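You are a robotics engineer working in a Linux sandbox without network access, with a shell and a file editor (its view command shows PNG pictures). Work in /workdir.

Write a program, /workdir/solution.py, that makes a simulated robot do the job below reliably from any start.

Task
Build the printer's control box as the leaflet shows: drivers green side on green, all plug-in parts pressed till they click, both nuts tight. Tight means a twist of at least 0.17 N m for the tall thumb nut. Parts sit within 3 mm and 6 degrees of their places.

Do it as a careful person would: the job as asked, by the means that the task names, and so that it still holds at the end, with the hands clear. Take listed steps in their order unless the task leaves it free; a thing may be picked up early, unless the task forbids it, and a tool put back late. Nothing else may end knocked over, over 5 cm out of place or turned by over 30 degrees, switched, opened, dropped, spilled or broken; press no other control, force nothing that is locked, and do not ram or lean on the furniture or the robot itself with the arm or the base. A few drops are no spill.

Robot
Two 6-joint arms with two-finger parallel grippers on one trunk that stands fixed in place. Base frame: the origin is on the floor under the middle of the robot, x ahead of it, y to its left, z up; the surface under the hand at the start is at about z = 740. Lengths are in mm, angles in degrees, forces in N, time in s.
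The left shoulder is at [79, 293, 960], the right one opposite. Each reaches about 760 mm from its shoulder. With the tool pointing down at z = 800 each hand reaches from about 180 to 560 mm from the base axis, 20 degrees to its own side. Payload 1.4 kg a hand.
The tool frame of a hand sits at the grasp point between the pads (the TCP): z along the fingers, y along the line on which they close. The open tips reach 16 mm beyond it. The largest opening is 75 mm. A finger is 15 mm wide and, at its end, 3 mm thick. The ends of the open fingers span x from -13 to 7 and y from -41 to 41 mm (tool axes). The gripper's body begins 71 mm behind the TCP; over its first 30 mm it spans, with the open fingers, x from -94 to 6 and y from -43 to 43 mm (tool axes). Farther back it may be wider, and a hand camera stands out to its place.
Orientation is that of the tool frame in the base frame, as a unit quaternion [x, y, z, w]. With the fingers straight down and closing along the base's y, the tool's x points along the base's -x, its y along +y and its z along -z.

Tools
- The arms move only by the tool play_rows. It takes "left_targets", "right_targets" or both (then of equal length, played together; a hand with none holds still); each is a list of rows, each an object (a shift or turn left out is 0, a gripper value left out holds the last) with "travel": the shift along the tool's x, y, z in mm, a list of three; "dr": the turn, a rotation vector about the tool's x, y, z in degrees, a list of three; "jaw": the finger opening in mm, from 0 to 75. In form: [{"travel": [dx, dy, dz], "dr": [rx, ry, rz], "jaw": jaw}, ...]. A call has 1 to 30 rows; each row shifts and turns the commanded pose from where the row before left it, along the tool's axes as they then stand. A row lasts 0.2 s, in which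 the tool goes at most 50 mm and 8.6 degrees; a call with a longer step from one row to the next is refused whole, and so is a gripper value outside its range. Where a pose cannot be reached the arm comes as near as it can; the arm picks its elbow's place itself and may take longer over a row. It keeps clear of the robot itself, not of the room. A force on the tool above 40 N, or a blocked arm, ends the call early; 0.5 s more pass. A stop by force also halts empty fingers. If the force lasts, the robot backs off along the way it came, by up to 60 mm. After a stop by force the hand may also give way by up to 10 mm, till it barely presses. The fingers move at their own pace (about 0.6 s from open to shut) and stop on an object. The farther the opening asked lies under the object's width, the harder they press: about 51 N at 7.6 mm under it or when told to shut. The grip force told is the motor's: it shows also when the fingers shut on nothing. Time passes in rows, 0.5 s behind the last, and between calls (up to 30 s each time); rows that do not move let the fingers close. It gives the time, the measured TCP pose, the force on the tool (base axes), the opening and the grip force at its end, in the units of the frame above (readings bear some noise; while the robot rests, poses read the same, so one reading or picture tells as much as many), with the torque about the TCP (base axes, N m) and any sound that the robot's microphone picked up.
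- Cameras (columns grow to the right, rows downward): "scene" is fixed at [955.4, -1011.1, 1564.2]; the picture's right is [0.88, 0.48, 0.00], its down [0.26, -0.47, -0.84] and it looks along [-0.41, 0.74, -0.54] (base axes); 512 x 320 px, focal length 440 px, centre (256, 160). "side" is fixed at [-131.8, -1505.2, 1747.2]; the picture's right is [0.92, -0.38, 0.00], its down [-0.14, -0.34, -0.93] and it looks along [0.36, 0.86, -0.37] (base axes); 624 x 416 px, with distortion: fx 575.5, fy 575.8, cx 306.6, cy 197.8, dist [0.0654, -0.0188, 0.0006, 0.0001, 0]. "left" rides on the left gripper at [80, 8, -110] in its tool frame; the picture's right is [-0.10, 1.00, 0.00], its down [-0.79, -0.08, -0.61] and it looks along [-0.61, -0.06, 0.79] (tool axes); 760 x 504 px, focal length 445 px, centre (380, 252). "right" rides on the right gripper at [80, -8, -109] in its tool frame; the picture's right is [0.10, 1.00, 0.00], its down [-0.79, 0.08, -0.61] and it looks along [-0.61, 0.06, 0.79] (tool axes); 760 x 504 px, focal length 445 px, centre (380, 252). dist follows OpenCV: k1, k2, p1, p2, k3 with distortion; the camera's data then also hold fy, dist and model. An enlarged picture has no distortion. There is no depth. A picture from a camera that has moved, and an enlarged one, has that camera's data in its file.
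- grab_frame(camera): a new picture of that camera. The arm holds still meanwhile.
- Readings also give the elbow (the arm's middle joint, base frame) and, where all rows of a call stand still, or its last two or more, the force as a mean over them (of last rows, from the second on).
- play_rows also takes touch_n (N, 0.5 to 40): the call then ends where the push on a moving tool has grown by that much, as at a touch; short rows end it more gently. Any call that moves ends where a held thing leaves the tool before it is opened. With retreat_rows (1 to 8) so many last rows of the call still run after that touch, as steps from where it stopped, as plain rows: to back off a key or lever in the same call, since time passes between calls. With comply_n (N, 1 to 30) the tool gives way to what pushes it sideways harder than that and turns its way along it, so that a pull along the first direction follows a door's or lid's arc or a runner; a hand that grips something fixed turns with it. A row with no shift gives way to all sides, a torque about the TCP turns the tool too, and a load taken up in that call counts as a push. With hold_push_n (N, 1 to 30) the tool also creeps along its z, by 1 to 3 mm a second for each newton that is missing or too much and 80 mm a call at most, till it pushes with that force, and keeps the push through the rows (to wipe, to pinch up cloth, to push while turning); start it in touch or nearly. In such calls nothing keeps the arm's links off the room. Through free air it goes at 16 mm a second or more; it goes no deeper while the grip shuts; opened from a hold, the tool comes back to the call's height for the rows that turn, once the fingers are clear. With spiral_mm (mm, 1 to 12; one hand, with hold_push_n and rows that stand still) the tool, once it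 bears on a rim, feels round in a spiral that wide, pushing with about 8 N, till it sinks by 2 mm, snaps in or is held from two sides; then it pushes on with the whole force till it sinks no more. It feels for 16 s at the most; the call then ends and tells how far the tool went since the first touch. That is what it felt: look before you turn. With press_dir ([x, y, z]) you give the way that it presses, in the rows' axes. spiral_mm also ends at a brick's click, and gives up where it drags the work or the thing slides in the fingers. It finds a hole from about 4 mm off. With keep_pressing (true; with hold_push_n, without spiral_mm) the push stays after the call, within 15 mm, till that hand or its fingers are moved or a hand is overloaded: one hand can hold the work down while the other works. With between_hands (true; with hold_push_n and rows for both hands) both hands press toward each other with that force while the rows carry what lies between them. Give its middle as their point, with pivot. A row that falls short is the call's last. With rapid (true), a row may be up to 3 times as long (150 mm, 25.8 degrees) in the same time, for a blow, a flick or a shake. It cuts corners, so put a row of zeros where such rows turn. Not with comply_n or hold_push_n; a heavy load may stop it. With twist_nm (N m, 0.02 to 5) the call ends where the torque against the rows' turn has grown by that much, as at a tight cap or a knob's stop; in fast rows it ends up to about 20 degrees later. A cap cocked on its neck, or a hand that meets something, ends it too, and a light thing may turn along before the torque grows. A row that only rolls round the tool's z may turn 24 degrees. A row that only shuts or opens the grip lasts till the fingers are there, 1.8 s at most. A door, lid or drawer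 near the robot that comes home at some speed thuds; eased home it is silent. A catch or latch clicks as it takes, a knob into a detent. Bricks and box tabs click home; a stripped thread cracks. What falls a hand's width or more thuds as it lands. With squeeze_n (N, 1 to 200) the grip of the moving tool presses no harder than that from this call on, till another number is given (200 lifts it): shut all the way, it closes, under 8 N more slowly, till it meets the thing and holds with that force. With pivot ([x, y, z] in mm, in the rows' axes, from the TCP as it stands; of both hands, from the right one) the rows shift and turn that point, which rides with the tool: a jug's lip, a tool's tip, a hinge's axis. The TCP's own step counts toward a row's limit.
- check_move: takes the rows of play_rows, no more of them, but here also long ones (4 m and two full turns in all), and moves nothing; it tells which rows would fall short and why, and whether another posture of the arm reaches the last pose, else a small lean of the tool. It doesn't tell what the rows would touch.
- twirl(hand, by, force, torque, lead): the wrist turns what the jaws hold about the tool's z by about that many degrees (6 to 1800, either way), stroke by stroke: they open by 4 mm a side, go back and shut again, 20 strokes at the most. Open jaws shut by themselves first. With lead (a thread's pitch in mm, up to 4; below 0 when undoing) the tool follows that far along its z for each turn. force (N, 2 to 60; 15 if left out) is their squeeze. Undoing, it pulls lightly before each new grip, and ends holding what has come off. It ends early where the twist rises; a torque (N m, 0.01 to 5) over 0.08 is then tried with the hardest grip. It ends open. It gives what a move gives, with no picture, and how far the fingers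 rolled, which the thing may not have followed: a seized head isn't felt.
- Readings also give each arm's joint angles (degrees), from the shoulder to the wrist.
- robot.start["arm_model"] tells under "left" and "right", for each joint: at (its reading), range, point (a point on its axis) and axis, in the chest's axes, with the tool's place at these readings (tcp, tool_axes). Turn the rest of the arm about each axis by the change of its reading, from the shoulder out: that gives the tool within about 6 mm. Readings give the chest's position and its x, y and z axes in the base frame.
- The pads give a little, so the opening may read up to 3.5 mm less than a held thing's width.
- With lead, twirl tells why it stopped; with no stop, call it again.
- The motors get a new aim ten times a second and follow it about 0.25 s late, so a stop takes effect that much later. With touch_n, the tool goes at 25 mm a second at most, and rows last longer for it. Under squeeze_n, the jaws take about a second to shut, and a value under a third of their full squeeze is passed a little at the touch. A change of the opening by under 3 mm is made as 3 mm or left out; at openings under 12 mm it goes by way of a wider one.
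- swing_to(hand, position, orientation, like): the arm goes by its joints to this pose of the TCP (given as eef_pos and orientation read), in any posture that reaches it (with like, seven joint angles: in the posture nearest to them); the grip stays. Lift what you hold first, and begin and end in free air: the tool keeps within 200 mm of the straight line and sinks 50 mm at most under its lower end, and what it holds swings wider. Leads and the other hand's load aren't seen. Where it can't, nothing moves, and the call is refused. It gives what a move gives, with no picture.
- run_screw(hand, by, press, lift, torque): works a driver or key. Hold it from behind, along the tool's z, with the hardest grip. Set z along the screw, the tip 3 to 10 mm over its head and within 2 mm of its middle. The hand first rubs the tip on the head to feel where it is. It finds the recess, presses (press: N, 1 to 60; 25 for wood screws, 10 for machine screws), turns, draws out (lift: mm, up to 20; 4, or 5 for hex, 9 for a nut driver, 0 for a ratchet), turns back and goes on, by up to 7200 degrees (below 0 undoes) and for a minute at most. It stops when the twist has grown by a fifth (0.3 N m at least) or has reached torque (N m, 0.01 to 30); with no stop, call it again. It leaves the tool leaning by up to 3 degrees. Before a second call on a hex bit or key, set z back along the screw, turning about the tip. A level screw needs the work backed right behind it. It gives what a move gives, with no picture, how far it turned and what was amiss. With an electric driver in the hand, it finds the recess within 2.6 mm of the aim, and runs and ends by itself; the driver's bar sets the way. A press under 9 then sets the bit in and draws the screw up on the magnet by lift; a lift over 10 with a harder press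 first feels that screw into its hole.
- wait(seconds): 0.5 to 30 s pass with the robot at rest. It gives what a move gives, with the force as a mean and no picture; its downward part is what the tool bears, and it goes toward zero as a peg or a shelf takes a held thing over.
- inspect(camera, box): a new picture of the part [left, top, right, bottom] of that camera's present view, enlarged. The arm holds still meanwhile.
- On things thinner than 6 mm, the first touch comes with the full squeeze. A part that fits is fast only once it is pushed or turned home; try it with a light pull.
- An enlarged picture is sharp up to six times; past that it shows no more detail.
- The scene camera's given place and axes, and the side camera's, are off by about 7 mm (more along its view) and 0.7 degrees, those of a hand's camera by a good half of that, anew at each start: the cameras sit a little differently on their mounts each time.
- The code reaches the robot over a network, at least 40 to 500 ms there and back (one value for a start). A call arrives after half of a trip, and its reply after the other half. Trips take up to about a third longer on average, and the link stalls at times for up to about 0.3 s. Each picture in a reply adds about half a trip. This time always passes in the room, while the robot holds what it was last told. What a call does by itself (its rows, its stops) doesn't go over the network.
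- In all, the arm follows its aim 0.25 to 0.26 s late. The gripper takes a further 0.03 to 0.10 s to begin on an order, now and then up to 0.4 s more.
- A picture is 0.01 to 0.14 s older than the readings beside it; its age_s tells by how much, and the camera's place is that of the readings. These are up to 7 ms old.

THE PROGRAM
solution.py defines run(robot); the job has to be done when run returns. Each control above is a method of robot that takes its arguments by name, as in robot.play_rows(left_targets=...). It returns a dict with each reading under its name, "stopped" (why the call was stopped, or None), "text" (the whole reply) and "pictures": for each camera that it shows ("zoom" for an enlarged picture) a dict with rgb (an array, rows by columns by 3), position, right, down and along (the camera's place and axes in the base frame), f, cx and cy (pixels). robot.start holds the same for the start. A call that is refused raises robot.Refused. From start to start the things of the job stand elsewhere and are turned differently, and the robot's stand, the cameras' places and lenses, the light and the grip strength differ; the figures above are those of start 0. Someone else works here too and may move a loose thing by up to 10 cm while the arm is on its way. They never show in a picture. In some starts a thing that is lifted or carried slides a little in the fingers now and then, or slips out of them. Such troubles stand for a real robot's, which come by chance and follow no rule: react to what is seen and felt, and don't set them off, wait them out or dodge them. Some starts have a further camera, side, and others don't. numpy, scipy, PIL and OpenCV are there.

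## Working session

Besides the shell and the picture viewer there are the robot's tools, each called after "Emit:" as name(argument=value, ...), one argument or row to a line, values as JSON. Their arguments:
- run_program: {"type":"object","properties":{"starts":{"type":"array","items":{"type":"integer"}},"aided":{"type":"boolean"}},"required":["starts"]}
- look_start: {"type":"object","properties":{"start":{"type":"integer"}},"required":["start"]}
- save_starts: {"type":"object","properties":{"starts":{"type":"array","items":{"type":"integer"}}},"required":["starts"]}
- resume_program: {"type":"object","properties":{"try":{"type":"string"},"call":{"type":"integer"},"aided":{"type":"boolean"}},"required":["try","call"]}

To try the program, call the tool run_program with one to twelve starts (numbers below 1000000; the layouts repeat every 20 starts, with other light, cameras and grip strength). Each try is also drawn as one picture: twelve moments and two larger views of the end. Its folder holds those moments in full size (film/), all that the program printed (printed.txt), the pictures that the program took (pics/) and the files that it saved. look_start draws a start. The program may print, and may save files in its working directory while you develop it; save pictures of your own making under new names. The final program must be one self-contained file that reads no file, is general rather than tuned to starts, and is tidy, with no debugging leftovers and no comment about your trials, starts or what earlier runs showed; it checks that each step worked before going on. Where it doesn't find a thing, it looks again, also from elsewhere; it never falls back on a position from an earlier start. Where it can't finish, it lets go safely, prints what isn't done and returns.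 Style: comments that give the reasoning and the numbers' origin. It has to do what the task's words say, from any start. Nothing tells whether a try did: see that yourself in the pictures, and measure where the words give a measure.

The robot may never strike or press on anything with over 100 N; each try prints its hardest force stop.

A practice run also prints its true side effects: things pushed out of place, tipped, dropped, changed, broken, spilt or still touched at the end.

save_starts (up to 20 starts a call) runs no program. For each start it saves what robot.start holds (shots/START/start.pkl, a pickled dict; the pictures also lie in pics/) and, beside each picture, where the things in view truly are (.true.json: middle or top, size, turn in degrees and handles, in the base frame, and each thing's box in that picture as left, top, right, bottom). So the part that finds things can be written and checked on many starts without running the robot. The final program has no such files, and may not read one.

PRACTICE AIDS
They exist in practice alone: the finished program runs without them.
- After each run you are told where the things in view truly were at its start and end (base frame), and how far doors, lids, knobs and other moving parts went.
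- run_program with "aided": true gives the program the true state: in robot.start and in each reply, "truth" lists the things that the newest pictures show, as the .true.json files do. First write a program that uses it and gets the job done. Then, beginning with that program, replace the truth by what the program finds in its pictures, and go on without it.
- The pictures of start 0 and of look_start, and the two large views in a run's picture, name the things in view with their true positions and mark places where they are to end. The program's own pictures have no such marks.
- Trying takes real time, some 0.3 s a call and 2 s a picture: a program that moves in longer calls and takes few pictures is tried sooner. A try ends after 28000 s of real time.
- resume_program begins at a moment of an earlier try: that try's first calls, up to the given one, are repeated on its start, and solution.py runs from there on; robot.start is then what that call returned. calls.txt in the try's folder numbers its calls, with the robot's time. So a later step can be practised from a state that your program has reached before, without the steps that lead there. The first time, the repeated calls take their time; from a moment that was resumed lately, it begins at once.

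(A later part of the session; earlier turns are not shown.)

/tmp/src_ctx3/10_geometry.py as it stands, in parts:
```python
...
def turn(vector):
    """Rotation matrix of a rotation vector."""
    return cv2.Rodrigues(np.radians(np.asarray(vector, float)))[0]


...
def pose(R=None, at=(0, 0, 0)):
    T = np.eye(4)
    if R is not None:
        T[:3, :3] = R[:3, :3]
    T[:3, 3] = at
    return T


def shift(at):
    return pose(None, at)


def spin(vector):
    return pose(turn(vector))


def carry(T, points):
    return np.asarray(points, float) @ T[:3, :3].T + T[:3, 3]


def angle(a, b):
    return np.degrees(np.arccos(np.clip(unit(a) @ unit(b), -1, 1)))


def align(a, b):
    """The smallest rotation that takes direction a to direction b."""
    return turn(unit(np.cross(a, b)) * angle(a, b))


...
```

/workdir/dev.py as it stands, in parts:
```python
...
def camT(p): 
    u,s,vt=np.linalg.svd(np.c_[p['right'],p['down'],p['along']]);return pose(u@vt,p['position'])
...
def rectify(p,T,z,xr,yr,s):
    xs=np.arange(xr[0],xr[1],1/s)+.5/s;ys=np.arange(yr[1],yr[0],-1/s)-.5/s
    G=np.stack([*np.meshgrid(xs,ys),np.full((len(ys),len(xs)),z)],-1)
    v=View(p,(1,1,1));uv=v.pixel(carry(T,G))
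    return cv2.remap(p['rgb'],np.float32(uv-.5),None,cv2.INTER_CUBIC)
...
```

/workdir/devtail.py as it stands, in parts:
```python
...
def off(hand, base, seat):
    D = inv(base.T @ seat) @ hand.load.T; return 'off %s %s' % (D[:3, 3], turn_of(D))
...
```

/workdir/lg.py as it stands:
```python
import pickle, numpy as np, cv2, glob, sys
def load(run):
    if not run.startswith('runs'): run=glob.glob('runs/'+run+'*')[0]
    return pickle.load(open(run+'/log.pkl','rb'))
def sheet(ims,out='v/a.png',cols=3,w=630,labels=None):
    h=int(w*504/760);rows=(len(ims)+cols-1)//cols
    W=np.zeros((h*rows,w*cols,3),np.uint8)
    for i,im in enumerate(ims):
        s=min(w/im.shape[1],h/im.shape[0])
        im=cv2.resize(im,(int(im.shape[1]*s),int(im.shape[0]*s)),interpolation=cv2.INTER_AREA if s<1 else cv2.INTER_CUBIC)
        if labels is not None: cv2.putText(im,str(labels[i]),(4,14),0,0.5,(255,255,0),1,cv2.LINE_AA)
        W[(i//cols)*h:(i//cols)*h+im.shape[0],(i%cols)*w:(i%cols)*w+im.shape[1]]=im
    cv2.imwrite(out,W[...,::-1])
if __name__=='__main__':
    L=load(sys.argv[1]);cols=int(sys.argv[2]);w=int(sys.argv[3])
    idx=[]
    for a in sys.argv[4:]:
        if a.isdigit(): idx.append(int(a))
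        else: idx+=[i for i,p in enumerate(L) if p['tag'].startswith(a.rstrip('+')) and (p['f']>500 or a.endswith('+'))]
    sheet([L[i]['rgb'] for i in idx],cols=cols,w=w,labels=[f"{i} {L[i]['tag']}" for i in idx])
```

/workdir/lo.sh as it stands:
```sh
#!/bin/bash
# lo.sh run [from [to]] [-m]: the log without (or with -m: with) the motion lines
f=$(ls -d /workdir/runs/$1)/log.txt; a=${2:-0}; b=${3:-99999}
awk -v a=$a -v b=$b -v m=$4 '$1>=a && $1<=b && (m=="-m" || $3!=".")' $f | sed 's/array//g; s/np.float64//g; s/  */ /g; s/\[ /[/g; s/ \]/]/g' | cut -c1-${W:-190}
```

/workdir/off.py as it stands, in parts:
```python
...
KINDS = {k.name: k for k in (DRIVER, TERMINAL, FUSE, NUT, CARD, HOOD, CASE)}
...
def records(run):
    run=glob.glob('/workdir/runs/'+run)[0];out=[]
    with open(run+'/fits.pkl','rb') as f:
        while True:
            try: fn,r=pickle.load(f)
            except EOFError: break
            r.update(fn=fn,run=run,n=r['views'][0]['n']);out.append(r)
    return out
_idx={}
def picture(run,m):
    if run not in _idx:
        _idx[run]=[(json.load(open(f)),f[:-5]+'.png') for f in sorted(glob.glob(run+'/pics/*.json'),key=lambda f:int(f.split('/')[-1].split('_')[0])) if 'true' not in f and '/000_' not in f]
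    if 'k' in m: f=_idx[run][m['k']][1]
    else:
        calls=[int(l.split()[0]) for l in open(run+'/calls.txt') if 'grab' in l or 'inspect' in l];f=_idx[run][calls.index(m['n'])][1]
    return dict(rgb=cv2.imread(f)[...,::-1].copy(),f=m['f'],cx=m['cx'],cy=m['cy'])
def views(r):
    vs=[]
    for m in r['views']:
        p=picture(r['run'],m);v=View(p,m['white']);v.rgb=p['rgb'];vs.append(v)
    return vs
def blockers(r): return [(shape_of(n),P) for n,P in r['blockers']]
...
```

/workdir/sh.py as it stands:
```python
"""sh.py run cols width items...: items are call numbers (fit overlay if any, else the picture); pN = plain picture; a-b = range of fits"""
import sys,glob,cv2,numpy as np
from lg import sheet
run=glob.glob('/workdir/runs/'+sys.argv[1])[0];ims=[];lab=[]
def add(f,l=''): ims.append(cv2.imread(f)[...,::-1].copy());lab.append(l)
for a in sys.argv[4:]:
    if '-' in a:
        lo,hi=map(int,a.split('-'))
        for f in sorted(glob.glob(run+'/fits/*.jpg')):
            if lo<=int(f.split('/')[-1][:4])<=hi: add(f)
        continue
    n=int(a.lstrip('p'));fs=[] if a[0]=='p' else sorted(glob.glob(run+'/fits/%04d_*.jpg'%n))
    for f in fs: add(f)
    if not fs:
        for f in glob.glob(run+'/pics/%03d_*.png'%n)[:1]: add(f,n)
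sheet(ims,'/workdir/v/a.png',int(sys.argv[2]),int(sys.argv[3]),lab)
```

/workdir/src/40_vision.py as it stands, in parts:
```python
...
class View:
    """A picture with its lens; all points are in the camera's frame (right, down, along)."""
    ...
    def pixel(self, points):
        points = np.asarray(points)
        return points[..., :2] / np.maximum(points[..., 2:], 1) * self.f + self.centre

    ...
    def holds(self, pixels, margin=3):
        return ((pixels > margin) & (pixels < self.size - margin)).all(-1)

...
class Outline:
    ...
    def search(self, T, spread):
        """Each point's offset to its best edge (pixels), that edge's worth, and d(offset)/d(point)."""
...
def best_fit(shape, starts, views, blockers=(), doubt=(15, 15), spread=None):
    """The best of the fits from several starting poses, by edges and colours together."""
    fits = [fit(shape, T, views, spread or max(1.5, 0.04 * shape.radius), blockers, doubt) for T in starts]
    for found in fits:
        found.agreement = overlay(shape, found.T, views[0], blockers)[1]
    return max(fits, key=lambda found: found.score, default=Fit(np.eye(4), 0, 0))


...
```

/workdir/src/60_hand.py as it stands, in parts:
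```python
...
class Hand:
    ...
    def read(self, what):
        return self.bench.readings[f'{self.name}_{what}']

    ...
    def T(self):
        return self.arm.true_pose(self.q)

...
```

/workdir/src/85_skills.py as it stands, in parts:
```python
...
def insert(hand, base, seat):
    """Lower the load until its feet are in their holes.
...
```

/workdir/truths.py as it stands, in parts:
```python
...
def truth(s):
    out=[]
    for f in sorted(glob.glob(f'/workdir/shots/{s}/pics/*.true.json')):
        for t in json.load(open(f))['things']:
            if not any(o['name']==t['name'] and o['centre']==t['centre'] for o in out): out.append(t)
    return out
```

View /workdir/v/a.png

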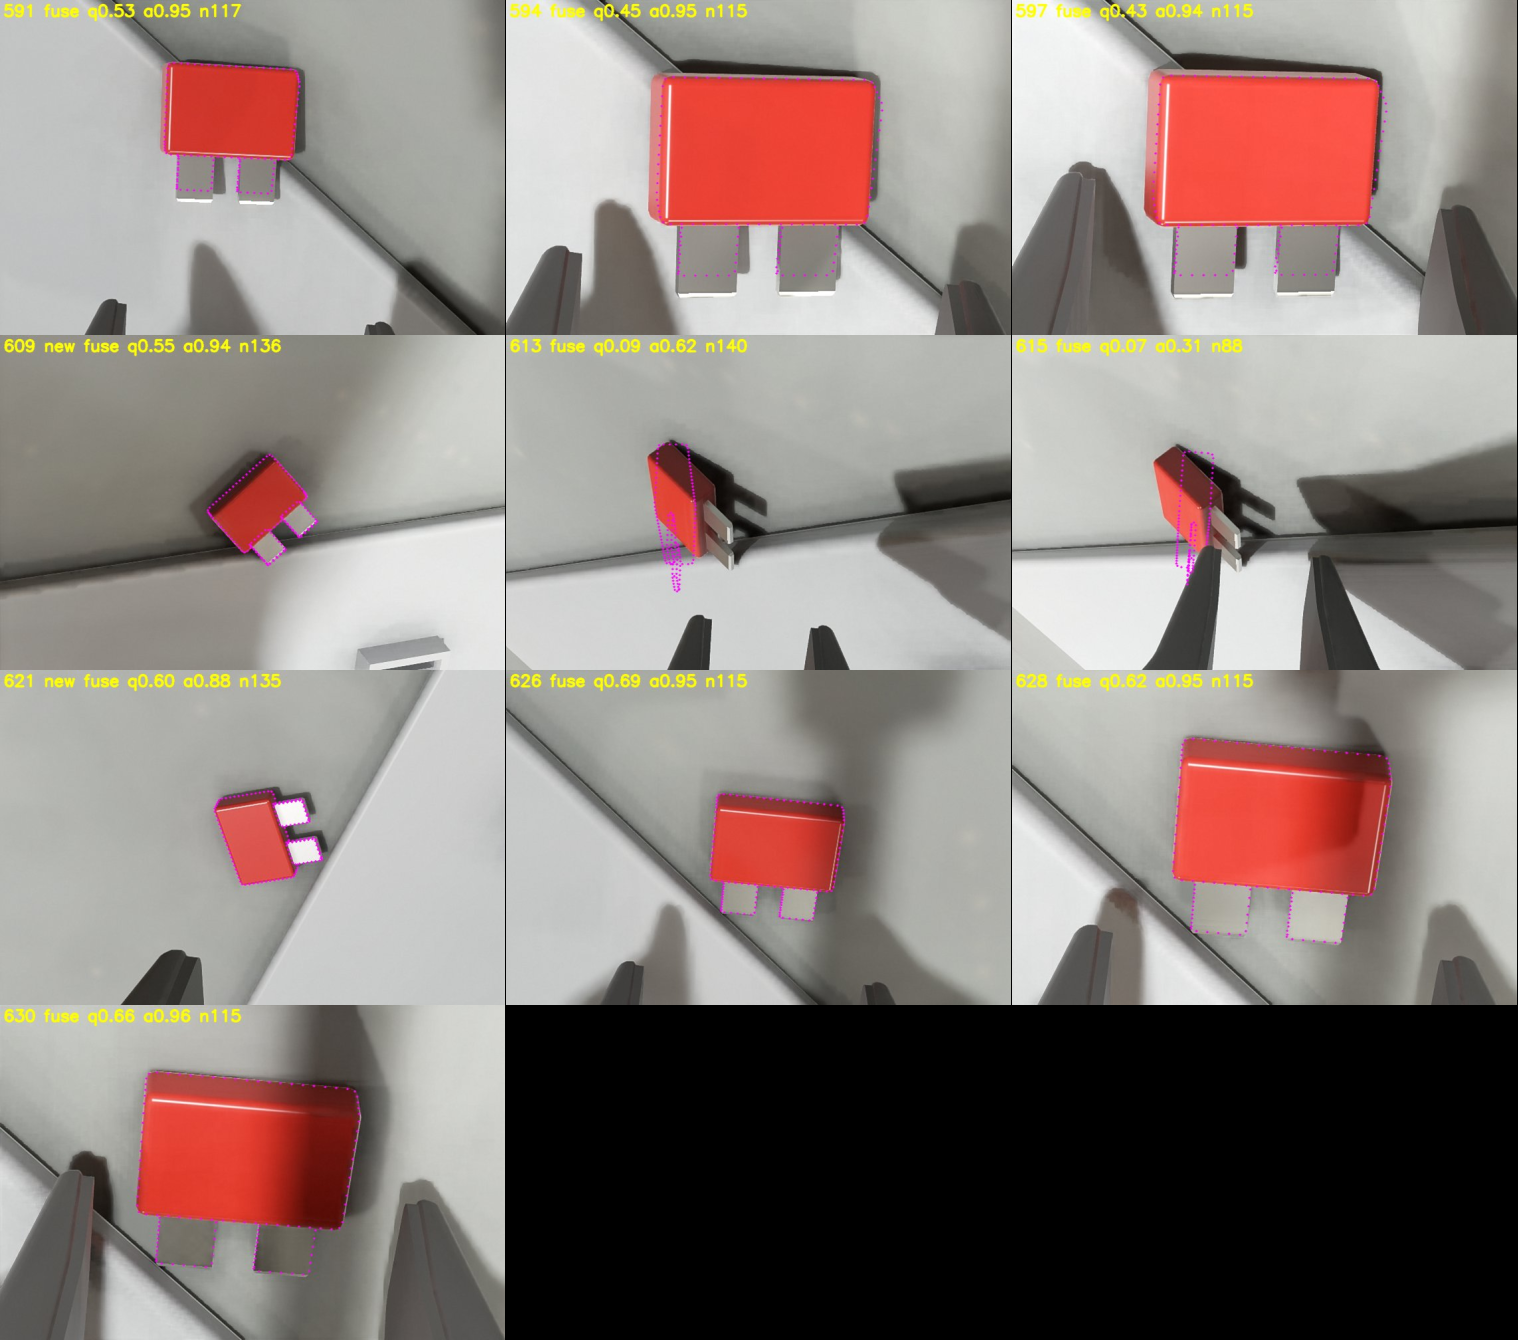

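```bash
cd /workdir && export OMP_NUM_THREADS=1 && cat truths.py | head -20; cat > /tmp/a.py <<'EOF'
import json,glob,numpy as np
for s in range(20):
    ts={}
    for f in glob.glob('/workdir/shots/%d/**/*.true.json'%s,recursive=True):
        d=json.load(open(f)); d=d if isinstance(d,list) else d.get('things',d)
        for t in d: ts[(t['name'],tuple(np.round(t['centre'])))]=t
    b=[t for t in ts.values() if t['name']=='circuit parts board']
    if not b: print(s,'no board');continue
    b=b[0]
    if s==0: print({k:v for k,v in b.items()})
    a=np.radians(b['yaw']);R=np.array([[np.cos(a),np.sin(a)],[-np.sin(a),np.cos(a)]])
    out=[]
    for t in ts.values():
        if t['name'] in('flat fuse','terminal block','motor driver','tall thumb nut'):
            p=R@(np.array(t['centre'][:2])-b['centre'][:2]);e=(np.abs(p)-np.array(b['size'][:2])/2).max()
            if t['name']=='flat fuse' or abs(e)<22 or t['name']=='tall thumb nut': out.append('%s e%.0f z%.0f t%.0f'%(t['name'].split()[-1][:4],e,t['centre'][2]-740,t['tilt']))
    print(s,' | '.join(sorted(out)))
EOF
python /tmp/a.py
```

```text
import json,glob,numpy as np
def truth(s):
    out=[]
    for f in sorted(glob.glob(f'/workdir/shots/{s}/pics/*.true.json')):
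        for t in json.load(open(f))['things']:
            if not any(o['name']==t['name'] and o['centre']==t['centre'] for o in out): out.append(t)
    return out
{'name': 'circuit parts board', 'centre': [459.0, -235.0, 747.0], 'size': [300.0, 190.0, 15.0], 'yaw': -86.0, 'tilt': 0, 'foot_top_z': [740.0, 755.0], 'box': [0, 53, 144, 262]}
0 driv e14 z8 t96 | fuse e1 z9 t114 | nut e261 z14 t70 | nut e457 z16 t81
1 bloc e15 z5 t90 | driv e-20 z14 t96 | fuse e6 z5 t107 | nut e284 z16 t81 | nut e365 z16 t81
2 fuse e-35 z9 t90 | nut e302 z16 t81 | nut e303 z13 t93
3 bloc e14 z5 t90 | driv e-1 z14 t96 | driv e16 z8 t96 | fuse e19 z3 t90 | nut e271 z13 t93 | nut e304 z16 t81
4 bloc e15 z5 t90 | fuse e-15 z9 t90 | nut e291 z16 t81 | nut e526 z16 t81
5 driv e-14 z18 t96 | driv e-15 z17 t180 | driv e-17 z17 t180 | driv e17 z11 t180 | fuse e2 z9 t90 | nut e269 z12 t90 | nut e287 z16 t81
6 driv e-22 z17 t180 | driv e-6 z17 t180 | driv e16 z10 t104 | driv e9 z11 t92 | fuse e-21 z9 t90 | nut e327 z16 t81 | nut e347 z16 t81
7 bloc e13 z8 t100 | fuse e15 z3 t90 | nut e291 z16 t81 | nut e357 z16 t81
8 driv e17 z10 t104 | driv e6 z12 t123 | fuse e-18 z9 t90 | nut e280 z16 t81 | nut e341 z12 t92
9 driv e-18 z17 t180 | driv e-20 z18 t96 | fuse e8 z6 t100 | nut e315 z14 t70 | nut e340 z16 t81
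10 no board
11 bloc e-17 z11 t90 | driv e-4 z17 t180 | fuse e-39 z9 t90 | nut e272 z12 t90 | nut e293 z16 t81
12 driv e10 z10 t100 | fuse e-8 z9 t90 | nut e257 z14 t70 | nut e353 z16 t81
13 bloc e-19 z11 t90 | driv e-12 z17 t180 | fuse e9 z6 t90 | nut e244 z10 t81 | nut e426 z13 t92
14 driv e-3 z17 t180 | fuse e-16 z9 t90 | nut e311 z16 t79 | nut e354 z16 t81
15 bloc e-11 z11 t90 | fuse e-59 z9 t90 | nut e286 z16 t81 | nut e358 z14 t75
16 bloc e12 z8 t90 | driv e12 z13 t150 | fuse e-47 z9 t90 | nut e288 z13 t93 | nut e329 z16 t81
17 driv e-15 z16 t99 | fuse e-64 z9 t90 | nut e263 z15 t77 | nut e315 z13 t92
18 driv e-12 z18 t96 | driv e16 z10 t104 | fuse e-31 z9 t90 | nut e334 z16 t81 | nut e398 z10 t82
19 bloc e5 z10 t117 | fuse e-32 z9 t90 | nut e275 z15 t78 | nut e360 z16 t81
```

```bash
cd /workdir && export OMP_NUM_THREADS=1 && cat > /tmp/a.py <<'EOF'
import sys; sys.path.insert(0,'/workdir')
from dev import *
from truths import truth
import json
ims=[];lab=[]
for s in range(20):
    b=[t for t in truth(s) if t['name']=='circuit parts board']
    if not b: continue
    b=b[0];T=pose(turn(b['yaw']*Z),[*b['centre'][:2],746])
    st=pickle.load(open(f'/workdir/shots/{s}/start.pkl','rb'));best=None
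    for c,p in st['pictures'].items():
        P=inv(camT(p))@T;v=View(p,(1,1,1));pts=carry(P,[[x,y,0] for x in(-150,0,150) for y in(-95,0,95)])
        k=(v.holds(v.pixel(pts))&(pts[:,2]>0)).mean()**3*p['f']/norm(P[:3,3])
        if best is None or k>best[0]: best=k,p,P,c
    ims.append(rectify(best[1],best[2],0,(-180,180),(-120,120),1.05));lab.append('%d %s'%(s,best[3]))
sheet(ims[:16],'/workdir/v/a.png',4,378,lab)
EOF
python /tmp/a.py
```

```text
(no output)
```

View /workdir/v/a.png

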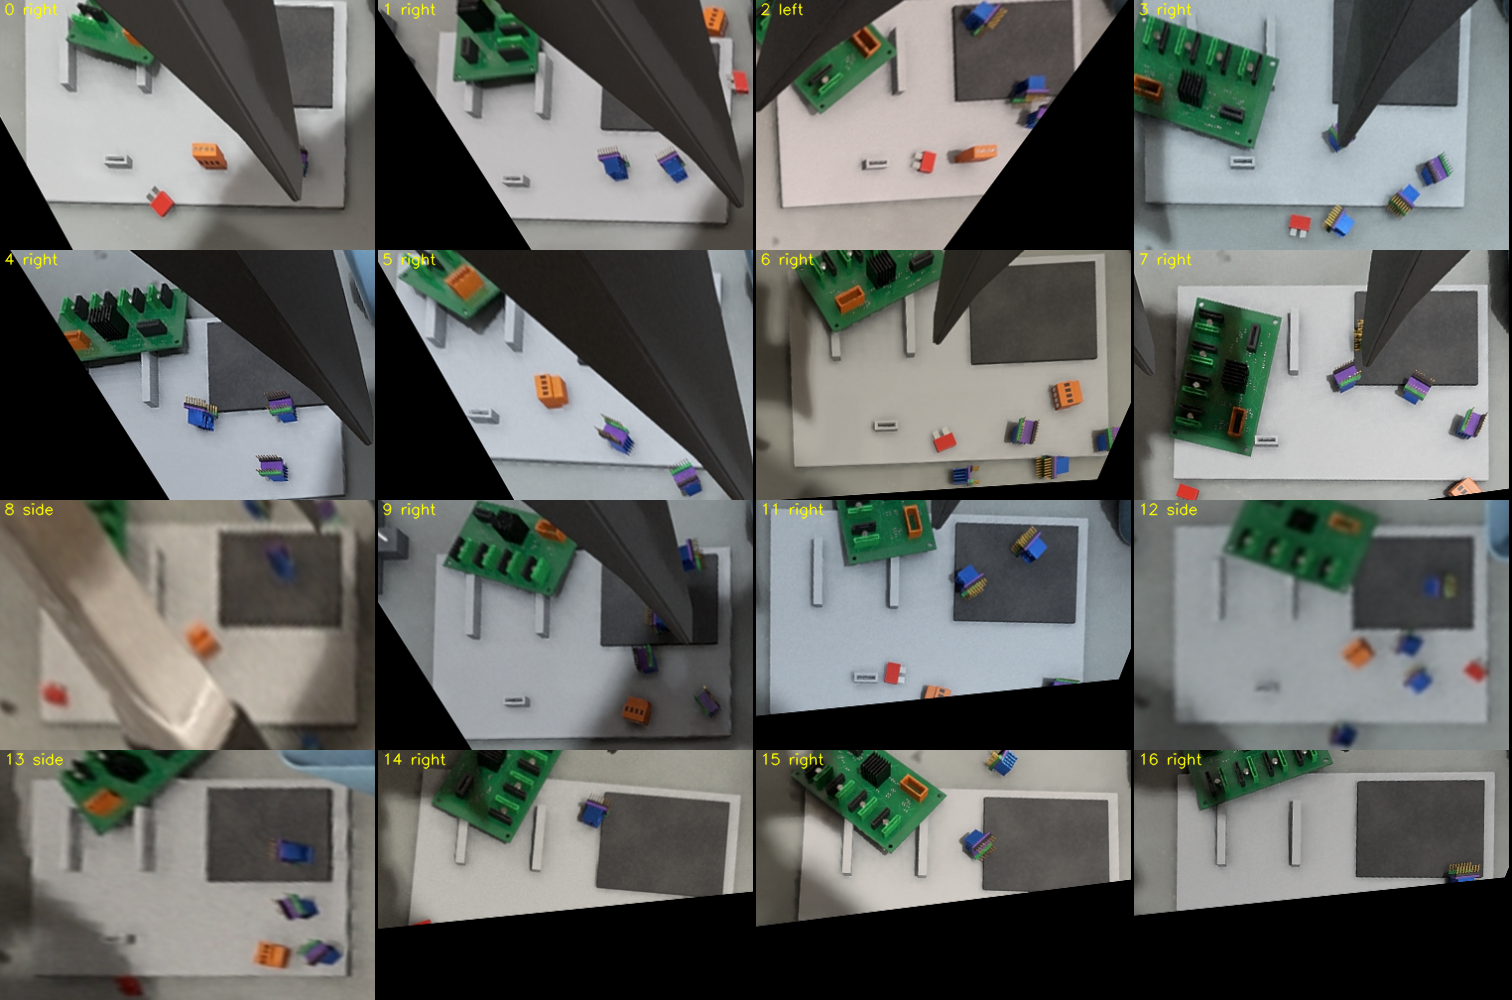

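```bash
cd /workdir && export OMP_NUM_THREADS=1 && ls runs/015_start0/pics | sed 's/[0-9]*_//' | sort | uniq -c; python - <<'EOF'
import json,glob
f=sorted(glob.glob('runs/015_start0/pics/*.json'))[5];print(json.load(open(f)))
EOF
cat > /tmp/a.py <<'EOF'
import sys; sys.path.insert(0,'/workdir')
import off; from off import *
rs={r['n']:r for r in records('015_start0')}
for n,true in ((591,114),(594,114),(609,104),(642,90),(652,90),(621,90)):
    r=rs[n]
    for m in r['views']: m['k']+=0
    vs=views(r);k=KINDS[r['shape']];meta=off._idx[r['run']][r['views'][0]['k']][0]
    eye=camT(meta);T=r['out'];mid=carry(T,k.shape.middle);ax=align(Z,mid)
    t0=time.time();out=[]
    for a in [0]+[d*turn(Z*b)@X for d in (18,36,54) for b in range(0,360,60)]:
        S=shift(mid)@spin(ax@(a*np.ones(3)))@shift(-mid)@T
        F=best_fit(k.shape,[S],vs,blockers(r));out.append((F.score,F.quality,angle((eye@F.T)[:3,2],Z)))
    print(n,'true',true,'was %.0f q%.2f'%(angle((eye@T)[:3,2],Z),r['q']),'%.1fs'%(time.time()-t0),' '.join('%.2f/%.0f'%(o[0],o[2]) for o in sorted(out,reverse=True)[:10]))
EOF
python /tmp/a.py
```

```text
      1 left.json
      1 left.png
     22 right.json
     22 right.png
    258 zoom.json
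    258 zoom.png
{'position': [350.3, -2.8, 871.4], 'right': [-0.6504, 0.754, 0.0924], 'down': [0.4751, 0.3088, 0.824], 'along': [0.5927, 0.5799, -0.559], 'f': 665.4, 'cx': 271.4, 'cy': 376.5, 'age_s': 0.046}
591 true 114 was 93 q0.53 1.3s 0.15/124 0.13/118 0.13/119 0.11/112 0.11/128 0.09/105 0.08/104 0.08/95 0.07/149 0.07/112
594 true 114 was 94 q0.45 1.1s 0.78/64 0.70/70 0.63/118 0.59/118 0.59/149 0.58/129 0.57/115 0.56/79 0.56/82 0.56/75
609 true 104 was 149 q0.55 1.0s 0.18/134 0.16/151 0.16/147 0.16/164 0.16/132 0.16/121 0.16/166 0.15/149 0.14/106 0.14/145
642 true 90 was 131 q0.53 0.9s 0.18/138 0.17/137 0.17/170 0.17/135 0.16/159 0.16/132 0.16/158 0.15/162 0.15/147 0.14/143
652 true 90 was 110 q0.50 0.9s 0.21/136 0.20/156 0.18/150 0.18/126 0.17/123 0.17/114 0.17/142 0.17/118 0.15/121 0.15/110
621 true 90 was 93 q0.60 0.7s 0.19/80 0.18/103 0.17/103 0.17/63 0.17/79 0.17/105 0.16/82 0.16/78 0.16/110 0.16/114
```

```bash
cd /workdir && export OMP_NUM_THREADS=1 && python - <<'EOF'
s=open('off.py').read()
a=s.index("    if 'k' in m:");b=s.index("    return dict(rgb")
s=s[:a]+"""    j,f=min((_idx[run][i] for i in (m['k'],m['k']+1,m['k']+2) if i<len(_idx[run])),key=lambda e:round(abs(e[0]['f']-m['f'])+abs(e[0]['cx']-m['cx'])+abs(e[0]['cy']-m['cy'])))
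    m['eye']=camT(j)
"""+s[b:]
open('off.py','w').write(s)
EOF
sed -i "s/;meta=off._idx.*//; s/eye=camT(meta)/eye=r['views'][0]['eye']/" /tmp/a.py; python /tmp/a.py
```

```text
591 true 114 was 93 q0.53 1.1s 1.60/109 1.58/108 1.56/123 1.55/109 1.54/87 1.52/85 1.51/108 1.49/110 1.49/113 1.49/130
594 true 114 was 94 q0.45 0.9s 1.52/113 1.50/113 1.49/113 1.41/96 1.39/93 1.39/123 1.39/118 1.38/94 1.35/88 1.35/123
609 true 104 was 149 q0.55 0.9s 1.58/109 1.57/109 1.56/105 1.50/118 1.49/149 1.47/149 1.46/151 1.46/154 1.41/144 1.41/139
642 true 90 was 131 q0.53 0.9s 1.64/90 1.63/91 1.61/91 1.60/93 1.55/128 1.54/127 1.53/130 1.51/131 1.50/129 1.48/130
652 true 90 was 110 q0.50 0.8s 1.59/92 1.59/92 1.59/91 1.58/92 1.58/91 1.49/147 1.49/146 1.42/103 1.42/107 1.39/115
621 true 90 was 93 q0.60 0.9s 1.49/93 1.48/93 1.48/93 1.47/94 1.47/94 1.45/95 1.43/90 1.42/87 1.32/76 1.31/72
```

```bash
cd /workdir && export OMP_NUM_THREADS=1 && cat > /tmp/a.py <<'EOF'
import re,glob,numpy as np
for f in sorted(glob.glob('/workdir/runs/*/log.txt')):
    F=[];near=[]
    for l in open(f):
        m=re.search(r'at \[(.*?)\] F \[(.*?)\]',l)
        if m and 'hold_push' not in l:
            p=np.float64(m[1].split());v=np.float64(m[2].split())
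            (F if p[2]>810 else near).append(v)
    if F: F=np.array(F);print(f.split('/')[3],len(F),'free |F| 50/95/max',np.percentile(np.linalg.norm(F,axis=1),[50,95,100]).round(1),'Fz max',F[:,2].max())
EOF
python /tmp/a.py; ./lo.sh 015_start0 421 464 | grep -v aim | cut -c1-150; ./lo.sh 015_start0 249 257 -m | cut -c1-220 | sed "s/'press_dir[^}]*//"
```

```text
009_start0 45 free |F| 50/95/max [1.5 2.5 2.5] Fz max 1.0
009_start1 23 free |F| 50/95/max [1.5 2.1 2.3] Fz max 0.7
009_start12 33 free |F| 50/95/max [1.1 2.5 3. ] Fz max 1.1
009_start5 47 free |F| 50/95/max [1.3 2.7 3. ] Fz max 1.6
010_start0 69 free |F| 50/95/max [1.2 2.4 3.8] Fz max 1.3
010_start13 76 free |F| 50/95/max [1.1 2.3 3.2] Fz max 1.4
011_start13 1 free |F| 50/95/max [1.2 1.2 1.2] Fz max -0.4
012_start13 1 free |F| 50/95/max [1. 1. 1.] Fz max -0.9
013_start13 71 free |F| 50/95/max [1.2 2.6 3.1] Fz max 1.6
014_start0 36 free |F| 50/95/max [1.2 2.2 3.2] Fz max 1.2
014_start13 47 free |F| 50/95/max [1.2 2.4 3.6] Fz max 1.1
015_start0 183 free |F| 50/95/max [1.1 2.  3.8] Fz max 2.0
 421 714 measure r motor driver OK q0.63 a0.80 n436 moved(tool) [-0.8 -0.3 0.2] [-0.2 0.1 -0.1] vs truth [2.3 1.9 1.9] yaw -12/-12 tilt 80/80 v0.42
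 421 714 holding w14 pad[-0.5 0. 12.7] a-15 finish 1.9 onward 21.9
 421 714 == checkpoint 421 holding motor driver
 423 720 measure r motor driver OK q0.55 a0.89 n437 moved(tool) [0.1 -0. -0.2] [-0.4 -0.6 -0.4] vs truth [3. 3. 2.3] yaw 49/48 tilt 2/1 v0.44
 424 720 measure r card OK q0.51 a0.87 n1205 moved(tool) [-0.6 -2.8 0.7] [0.5 -0.4 0.3] vs truth [3. 3.3 1.6] yaw 48/48 tilt 1/0 
 426 726 measure r motor driver OK q0.51 a0.89 n419 moved(tool) [-0.1 0.1 0.1] [0.4 -0. 0.2] vs truth [4.3 2.5 2.1] yaw 48/48 tilt 0/1 v0.46
 427 726 measure r card OK q0.49 a0.85 n982 moved(tool) [0.3 -1.5 -0.] [-0. 0. 0.1] vs truth [4. 2. 1.6] yaw 48/48 tilt 1/0 
 429 730 measure r motor driver OK q0.44 a0.87 n438 moved(tool) [0.1 -0.1 -0.2] [0.2 -0.2 0.2] vs truth [3.5 2.1 2.] yaw 48/48 tilt 1/1 v0.49
 430 730 measure r card OK q0.43 a0.81 n808 moved(tool) [0.2 -0.2 -0.4] [0. 0. 0.] vs truth [3.9 1.7 1.9] yaw 48/48 tilt 1/0 
 438 742 measure r motor driver OK q0.42 a0.85 n395 moved(tool) [0.1 0. -0.1] [0.5 0. 0.2] vs truth [1.7 3.1 1.1] yaw 48/48 tilt 0/1 v0.51
 439 742 measure r card OK q0.39 a0.77 n685 moved(tool) [0.5 2.3 0.9] [-0.1 0.1 -0.1] vs truth [2. 3. 0.9] yaw 48/48 tilt 1/0 
 439 742 peck 0 motor driver 1.9 6.2 off [0.3 -1.8 6.1] [-0.6 -0.1 -0.2] votes 0.51
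 442 748 measure r motor driver OK q0.49 a0.84 n434 moved(tool) [-0. 0. 0.] [-0.2 -0.1 -0.1] vs truth [2. 4.1 3.6] yaw 48/48 tilt 1/1 v0.54
 443 748 measure r card OK q0.39 a0.77 n793 moved(tool) [-1.2 0.1 -1.4] [-0.1 -0.2 0.] vs truth [2.5 3.7 2.6] yaw 48/48 tilt 1/0 
 454 764 measure r motor driver OK q0.50 a0.92 n239 moved(tool) [0.3 -0.1 -0.4] [-0. 0.3 -0.2] vs truth [1.8 2.9 1.7] yaw 48/48 tilt 1/1 v0.55
 455 764 measure r card OK q0.43 a0.79 n696 moved(tool) [0.9 -0.8 1.5] [0.1 0.1 -0.1] vs truth [2.8 2.8 0.9] yaw 48/48 tilt 1/0 
 455 764 peck 1 motor driver 3.0 1.8 off [-2.9 0.3 1.7] [0.1 0.5 0.3] votes 0.55
 455 764 == checkpoint 455 inserted motor driver
 462 776 measure r card OK q0.46 a0.79 n526 moved(tool) [-1.3 0.7 -1.3] [0. -0.2 -0.1] vs truth [1.9 4. 2.5] yaw 48/48 tilt 1/0 
 463 776 measure r motor driver OK q0.59 a0.89 n491 moved(tool) [-1.4 0.2 -0.1] [-0.3 0.2 0.] vs truth [2.3 4.7 3.5] yaw 48/48 tilt 1/1 v0.57
 463 776 sits motor driver 2.4 0.9 [-2.2 0.4 0.8] [0.4 0.8 0.2]
 463 776 == checkpoint 463 done 4
 463 776 pick motor driver 20.7 right [572.5 -279.2 745.3] w20 pad[0.1 -0. -0.2] a+75
 249 431 measure l card OK q0.58 a0.84 n749 moved(tool) [0. -0.1 1.3] [-0.1 0. 0.3] vs truth [-1.1 2.9 -3.4] yaw 48/48 tilt 1/0 
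 249 431 peck 1 motor driver 0.6 1.6 off [0.3 0.5 1.6] [0.2 0. 0.2] votes 1.55
 249 431 == checkpoint 249 inserted motor driver
 250 436 . l 5 d [0 0 0] {'hold_push_n': 12, } at [352.7 45.3 787.9] F [1.6 -1. 12.2] w 12.0 
 251 438 . l 5 d [0 0 0] {'hold_push_n': 19, } at [352.5 44.8 785.9] F [0.3 -1.5 18.] w 12.0 heard: snap
 252 440 . l 5 d [0 0 0] {'hold_push_n': 2, } at [353. 44.6 787.5] F [-0.6 -0.1 1.5] w 12.0 
 253 441 . l 5 d [0 0 0] {'comply_n': 1} at [353.1 44.7 787.8] F [-0.8 -0.2 1.] w 12.0 
 254 442 . l 1 d [0 0 0] [20.95] at [353.5 45.1 787.8] F [0.3 0.8 -0.4] w 21.0 
 255 444 . l 5 d [3.1 0.8 -44.9] at [353.2 46.4 829.1] F [-0.2 -0.1 -0.4] w 21.0 
 256 444 measure l card OK q0.56 a0.83 n580 moved(tool) [-0.1 0.8 -1.6] [0. -0.1 -0.1] vs truth [-0.5 3.5 -1.8] yaw 48/48 tilt 1/0 
 257 444 measure l motor driver OK q0.58 a0.90 n536 moved(tool) [-0.4 0.7 -0.6] [-0.1 0.1 -0.] vs truth [0.1 3.2 -1.1] yaw 48/48 tilt 1/0 v1.64
 257 444 sits motor driver 0.1 0.3 [-0. 0.1 0.1] [0.2 -0.1 0.2]
 257 444 == checkpoint 257 done 2
 257 444 pick motor driver 11.8 right [443. -285.3 761.] w20 pad[0.2 0. 0.4] a+150
```

```bash
cd /workdir && export OMP_NUM_THREADS=1 && ./lo.sh 015_start0 443 463 -m | cut -c1-230 | sed "s/'press_dir[^}]*//" | grep -v '\. r 2 '; python sh.py 015_start0 2 760 454 455 462 463
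```

```text
 443 748 measure r card OK q0.39 a0.77 n793 moved(tool) [-1.2 0.1 -1.4] [-0.1 -0.2 0.] vs truth [2.5 3.7 2.6] yaw 48/48 tilt 1/0 
 444 753 aim 5.5 0.3 off [-0.1 -0.2 11.6] [-0.1 0.1 0.1]
 445 754 aim 4.5 0.3 off [-0.1 -0.2 11.6] [-0.1 0.1 0.1]
 446 755 aim 3.5 0.8 off [-0.4 0.6 10.5] [0.2 0. -0.2]
 447 756 aim 3 0.7 off [-0.4 0.5 9.] [0.2 0. -0.2]
 448 757 aim 3 1.5 off [0.5 1.4 9.2] [0.1 -0.2 0.2]
 449 758 aim 3 1.1 off [1. 0.3 9.4] [0.2 -0.2 -0.1]
 450 759 aim 3 0.8 off [0.8 -0.2 9.1] [-0.2 -0.2 -0.1]
 451 760 aim 3 0.6 off [0.6 -0.1 9.4] [-0. -0. 0.2]
 452 761 aim 3 0.8 off [-0.6 -0.5 8.9] [-0. 0.1 0.]
 453 764 . r 8 d [0 0 0] {'hold_push_n': 4, } at [380. 79.7 789.7] F [-1.3 -1. 6.3] w 13.0 
 454 764 measure r motor driver OK q0.50 a0.92 n239 moved(tool) [0.3 -0.1 -0.4] [-0. 0.3 -0.2] vs truth [1.8 2.9 1.7] yaw 48/48 tilt 1/1 v0.55
 455 764 measure r card OK q0.43 a0.79 n696 moved(tool) [0.9 -0.8 1.5] [0.1 0.1 -0.1] vs truth [2.8 2.8 0.9] yaw 48/48 tilt 1/0 
 455 764 peck 1 motor driver 3.0 1.8 off [-2.9 0.3 1.7] [0.1 0.5 0.3] votes 0.55
 455 764 == checkpoint 455 inserted motor driver
 456 769 . r 5 d [0 0 0] {'hold_push_n': 12, } at [379.2 79.8 788.4] F [-0.3 -1.7 12.4] w 13.0 
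 457 770 . r 5 d [0 0 0] {'hold_push_n': 19, } at [379.4 79.8 787.2] F [-0.9 -1.8 18.4] w 13.0 heard: snap
 458 772 . r 5 d [0 0 0] {'hold_push_n': 2, } at [380. 80.1 789.6] F [-2. -2. 2.] w 13.0 
 459 774 . r 5 d [0 0 0] {'comply_n': 1} at [379.7 80.3 790.] F [-0.7 -0.3 1.8] w 13.0 
 460 775 . r 1 d [0 0 0] [21.869999999999997] at [379.9 80. 789.5] F [1.2 1.1 0.] w 22.0 
 461 776 . r 5 d [-0.3 1.3 -45.] at [373.7 72.6 831.4] F [0.6 0.9 0.7] w 22.0 
 462 776 measure r card OK q0.46 a0.79 n526 moved(tool) [-1.3 0.7 -1.3] [0. -0.2 -0.1] vs truth [1.9 4. 2.5] yaw 48/48 tilt 1/0 
 463 776 measure r motor driver OK q0.59 a0.89 n491 moved(tool) [-1.4 0.2 -0.1] [-0.3 0.2 0.] vs truth [2.3 4.7 3.5] yaw 48/48 tilt 1/1 v0.57
 463 776 sits motor driver 2.4 0.9 [-2.2 0.4 0.8] [0.4 0.8 0.2]
 463 776 == checkpoint 463 done 4
 463 776 pick motor driver 20.7 right [572.5 -279.2 745.3] w20 pad[0.1 -0. -0.2] a+75
```

View /workdir/v/a.png

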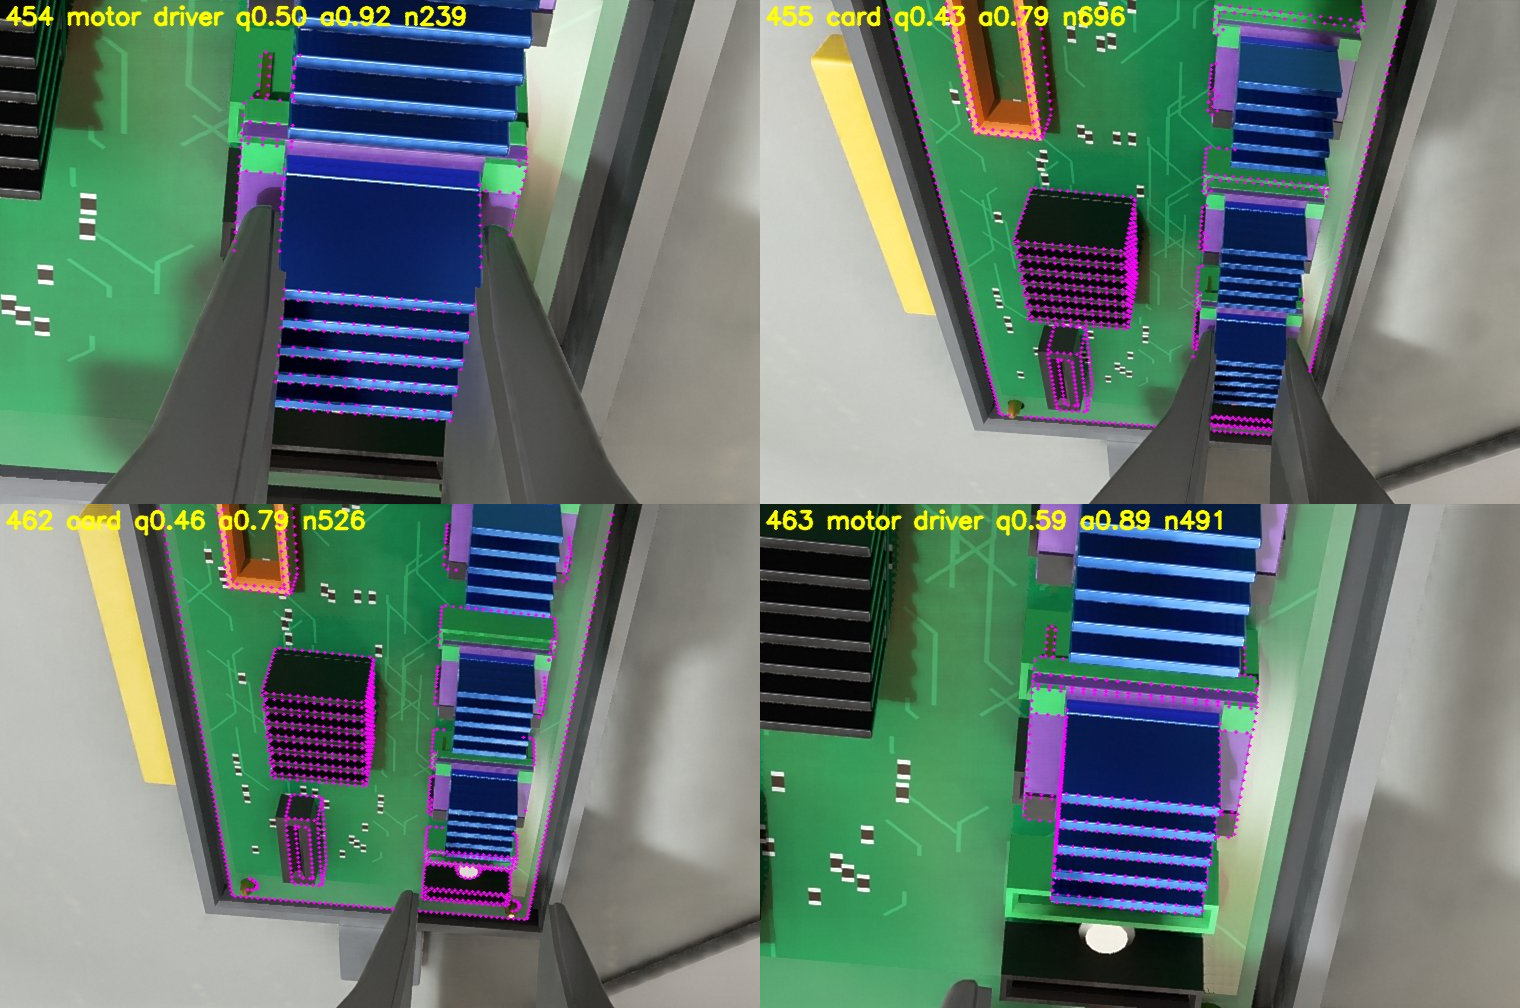

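```bash
cd /workdir && export OMP_NUM_THREADS=1 && cat > /tmp/a.py <<'EOF'
import sys; sys.path.insert(0,'/workdir')
from off import *
ims=[];lab=[]
for r in records('015_start0'):
    if r['shape']=='card' and r['n']>587 and r['q']>.25 and r['fn']=='recognise' or r['shape']=='terminal block' and r['n'] in (548,566,587):
        v=views(r)[0];T=r['out']@(shift([-38,-22,8.5]) if r['shape']=='card' else np.eye(4))
        u=v.pixel(carry(T,[0,0,7]));h=20*v.f/T[2,3];M=np.array([[125/h,0,125-u[0]*125/h],[0,125/h,125-u[1]*125/h]])
        ims.append(cv2.warpAffine(v.rgb,M,(250,250),flags=cv2.INTER_CUBIC));lab.append('%d eye y%.0f'%(r['n'],inv(T)[1,3]))
sheet(ims[:12],'/workdir/v/a.png',6,250,lab)
EOF
python /tmp/a.py
```

```text
(no output)
```

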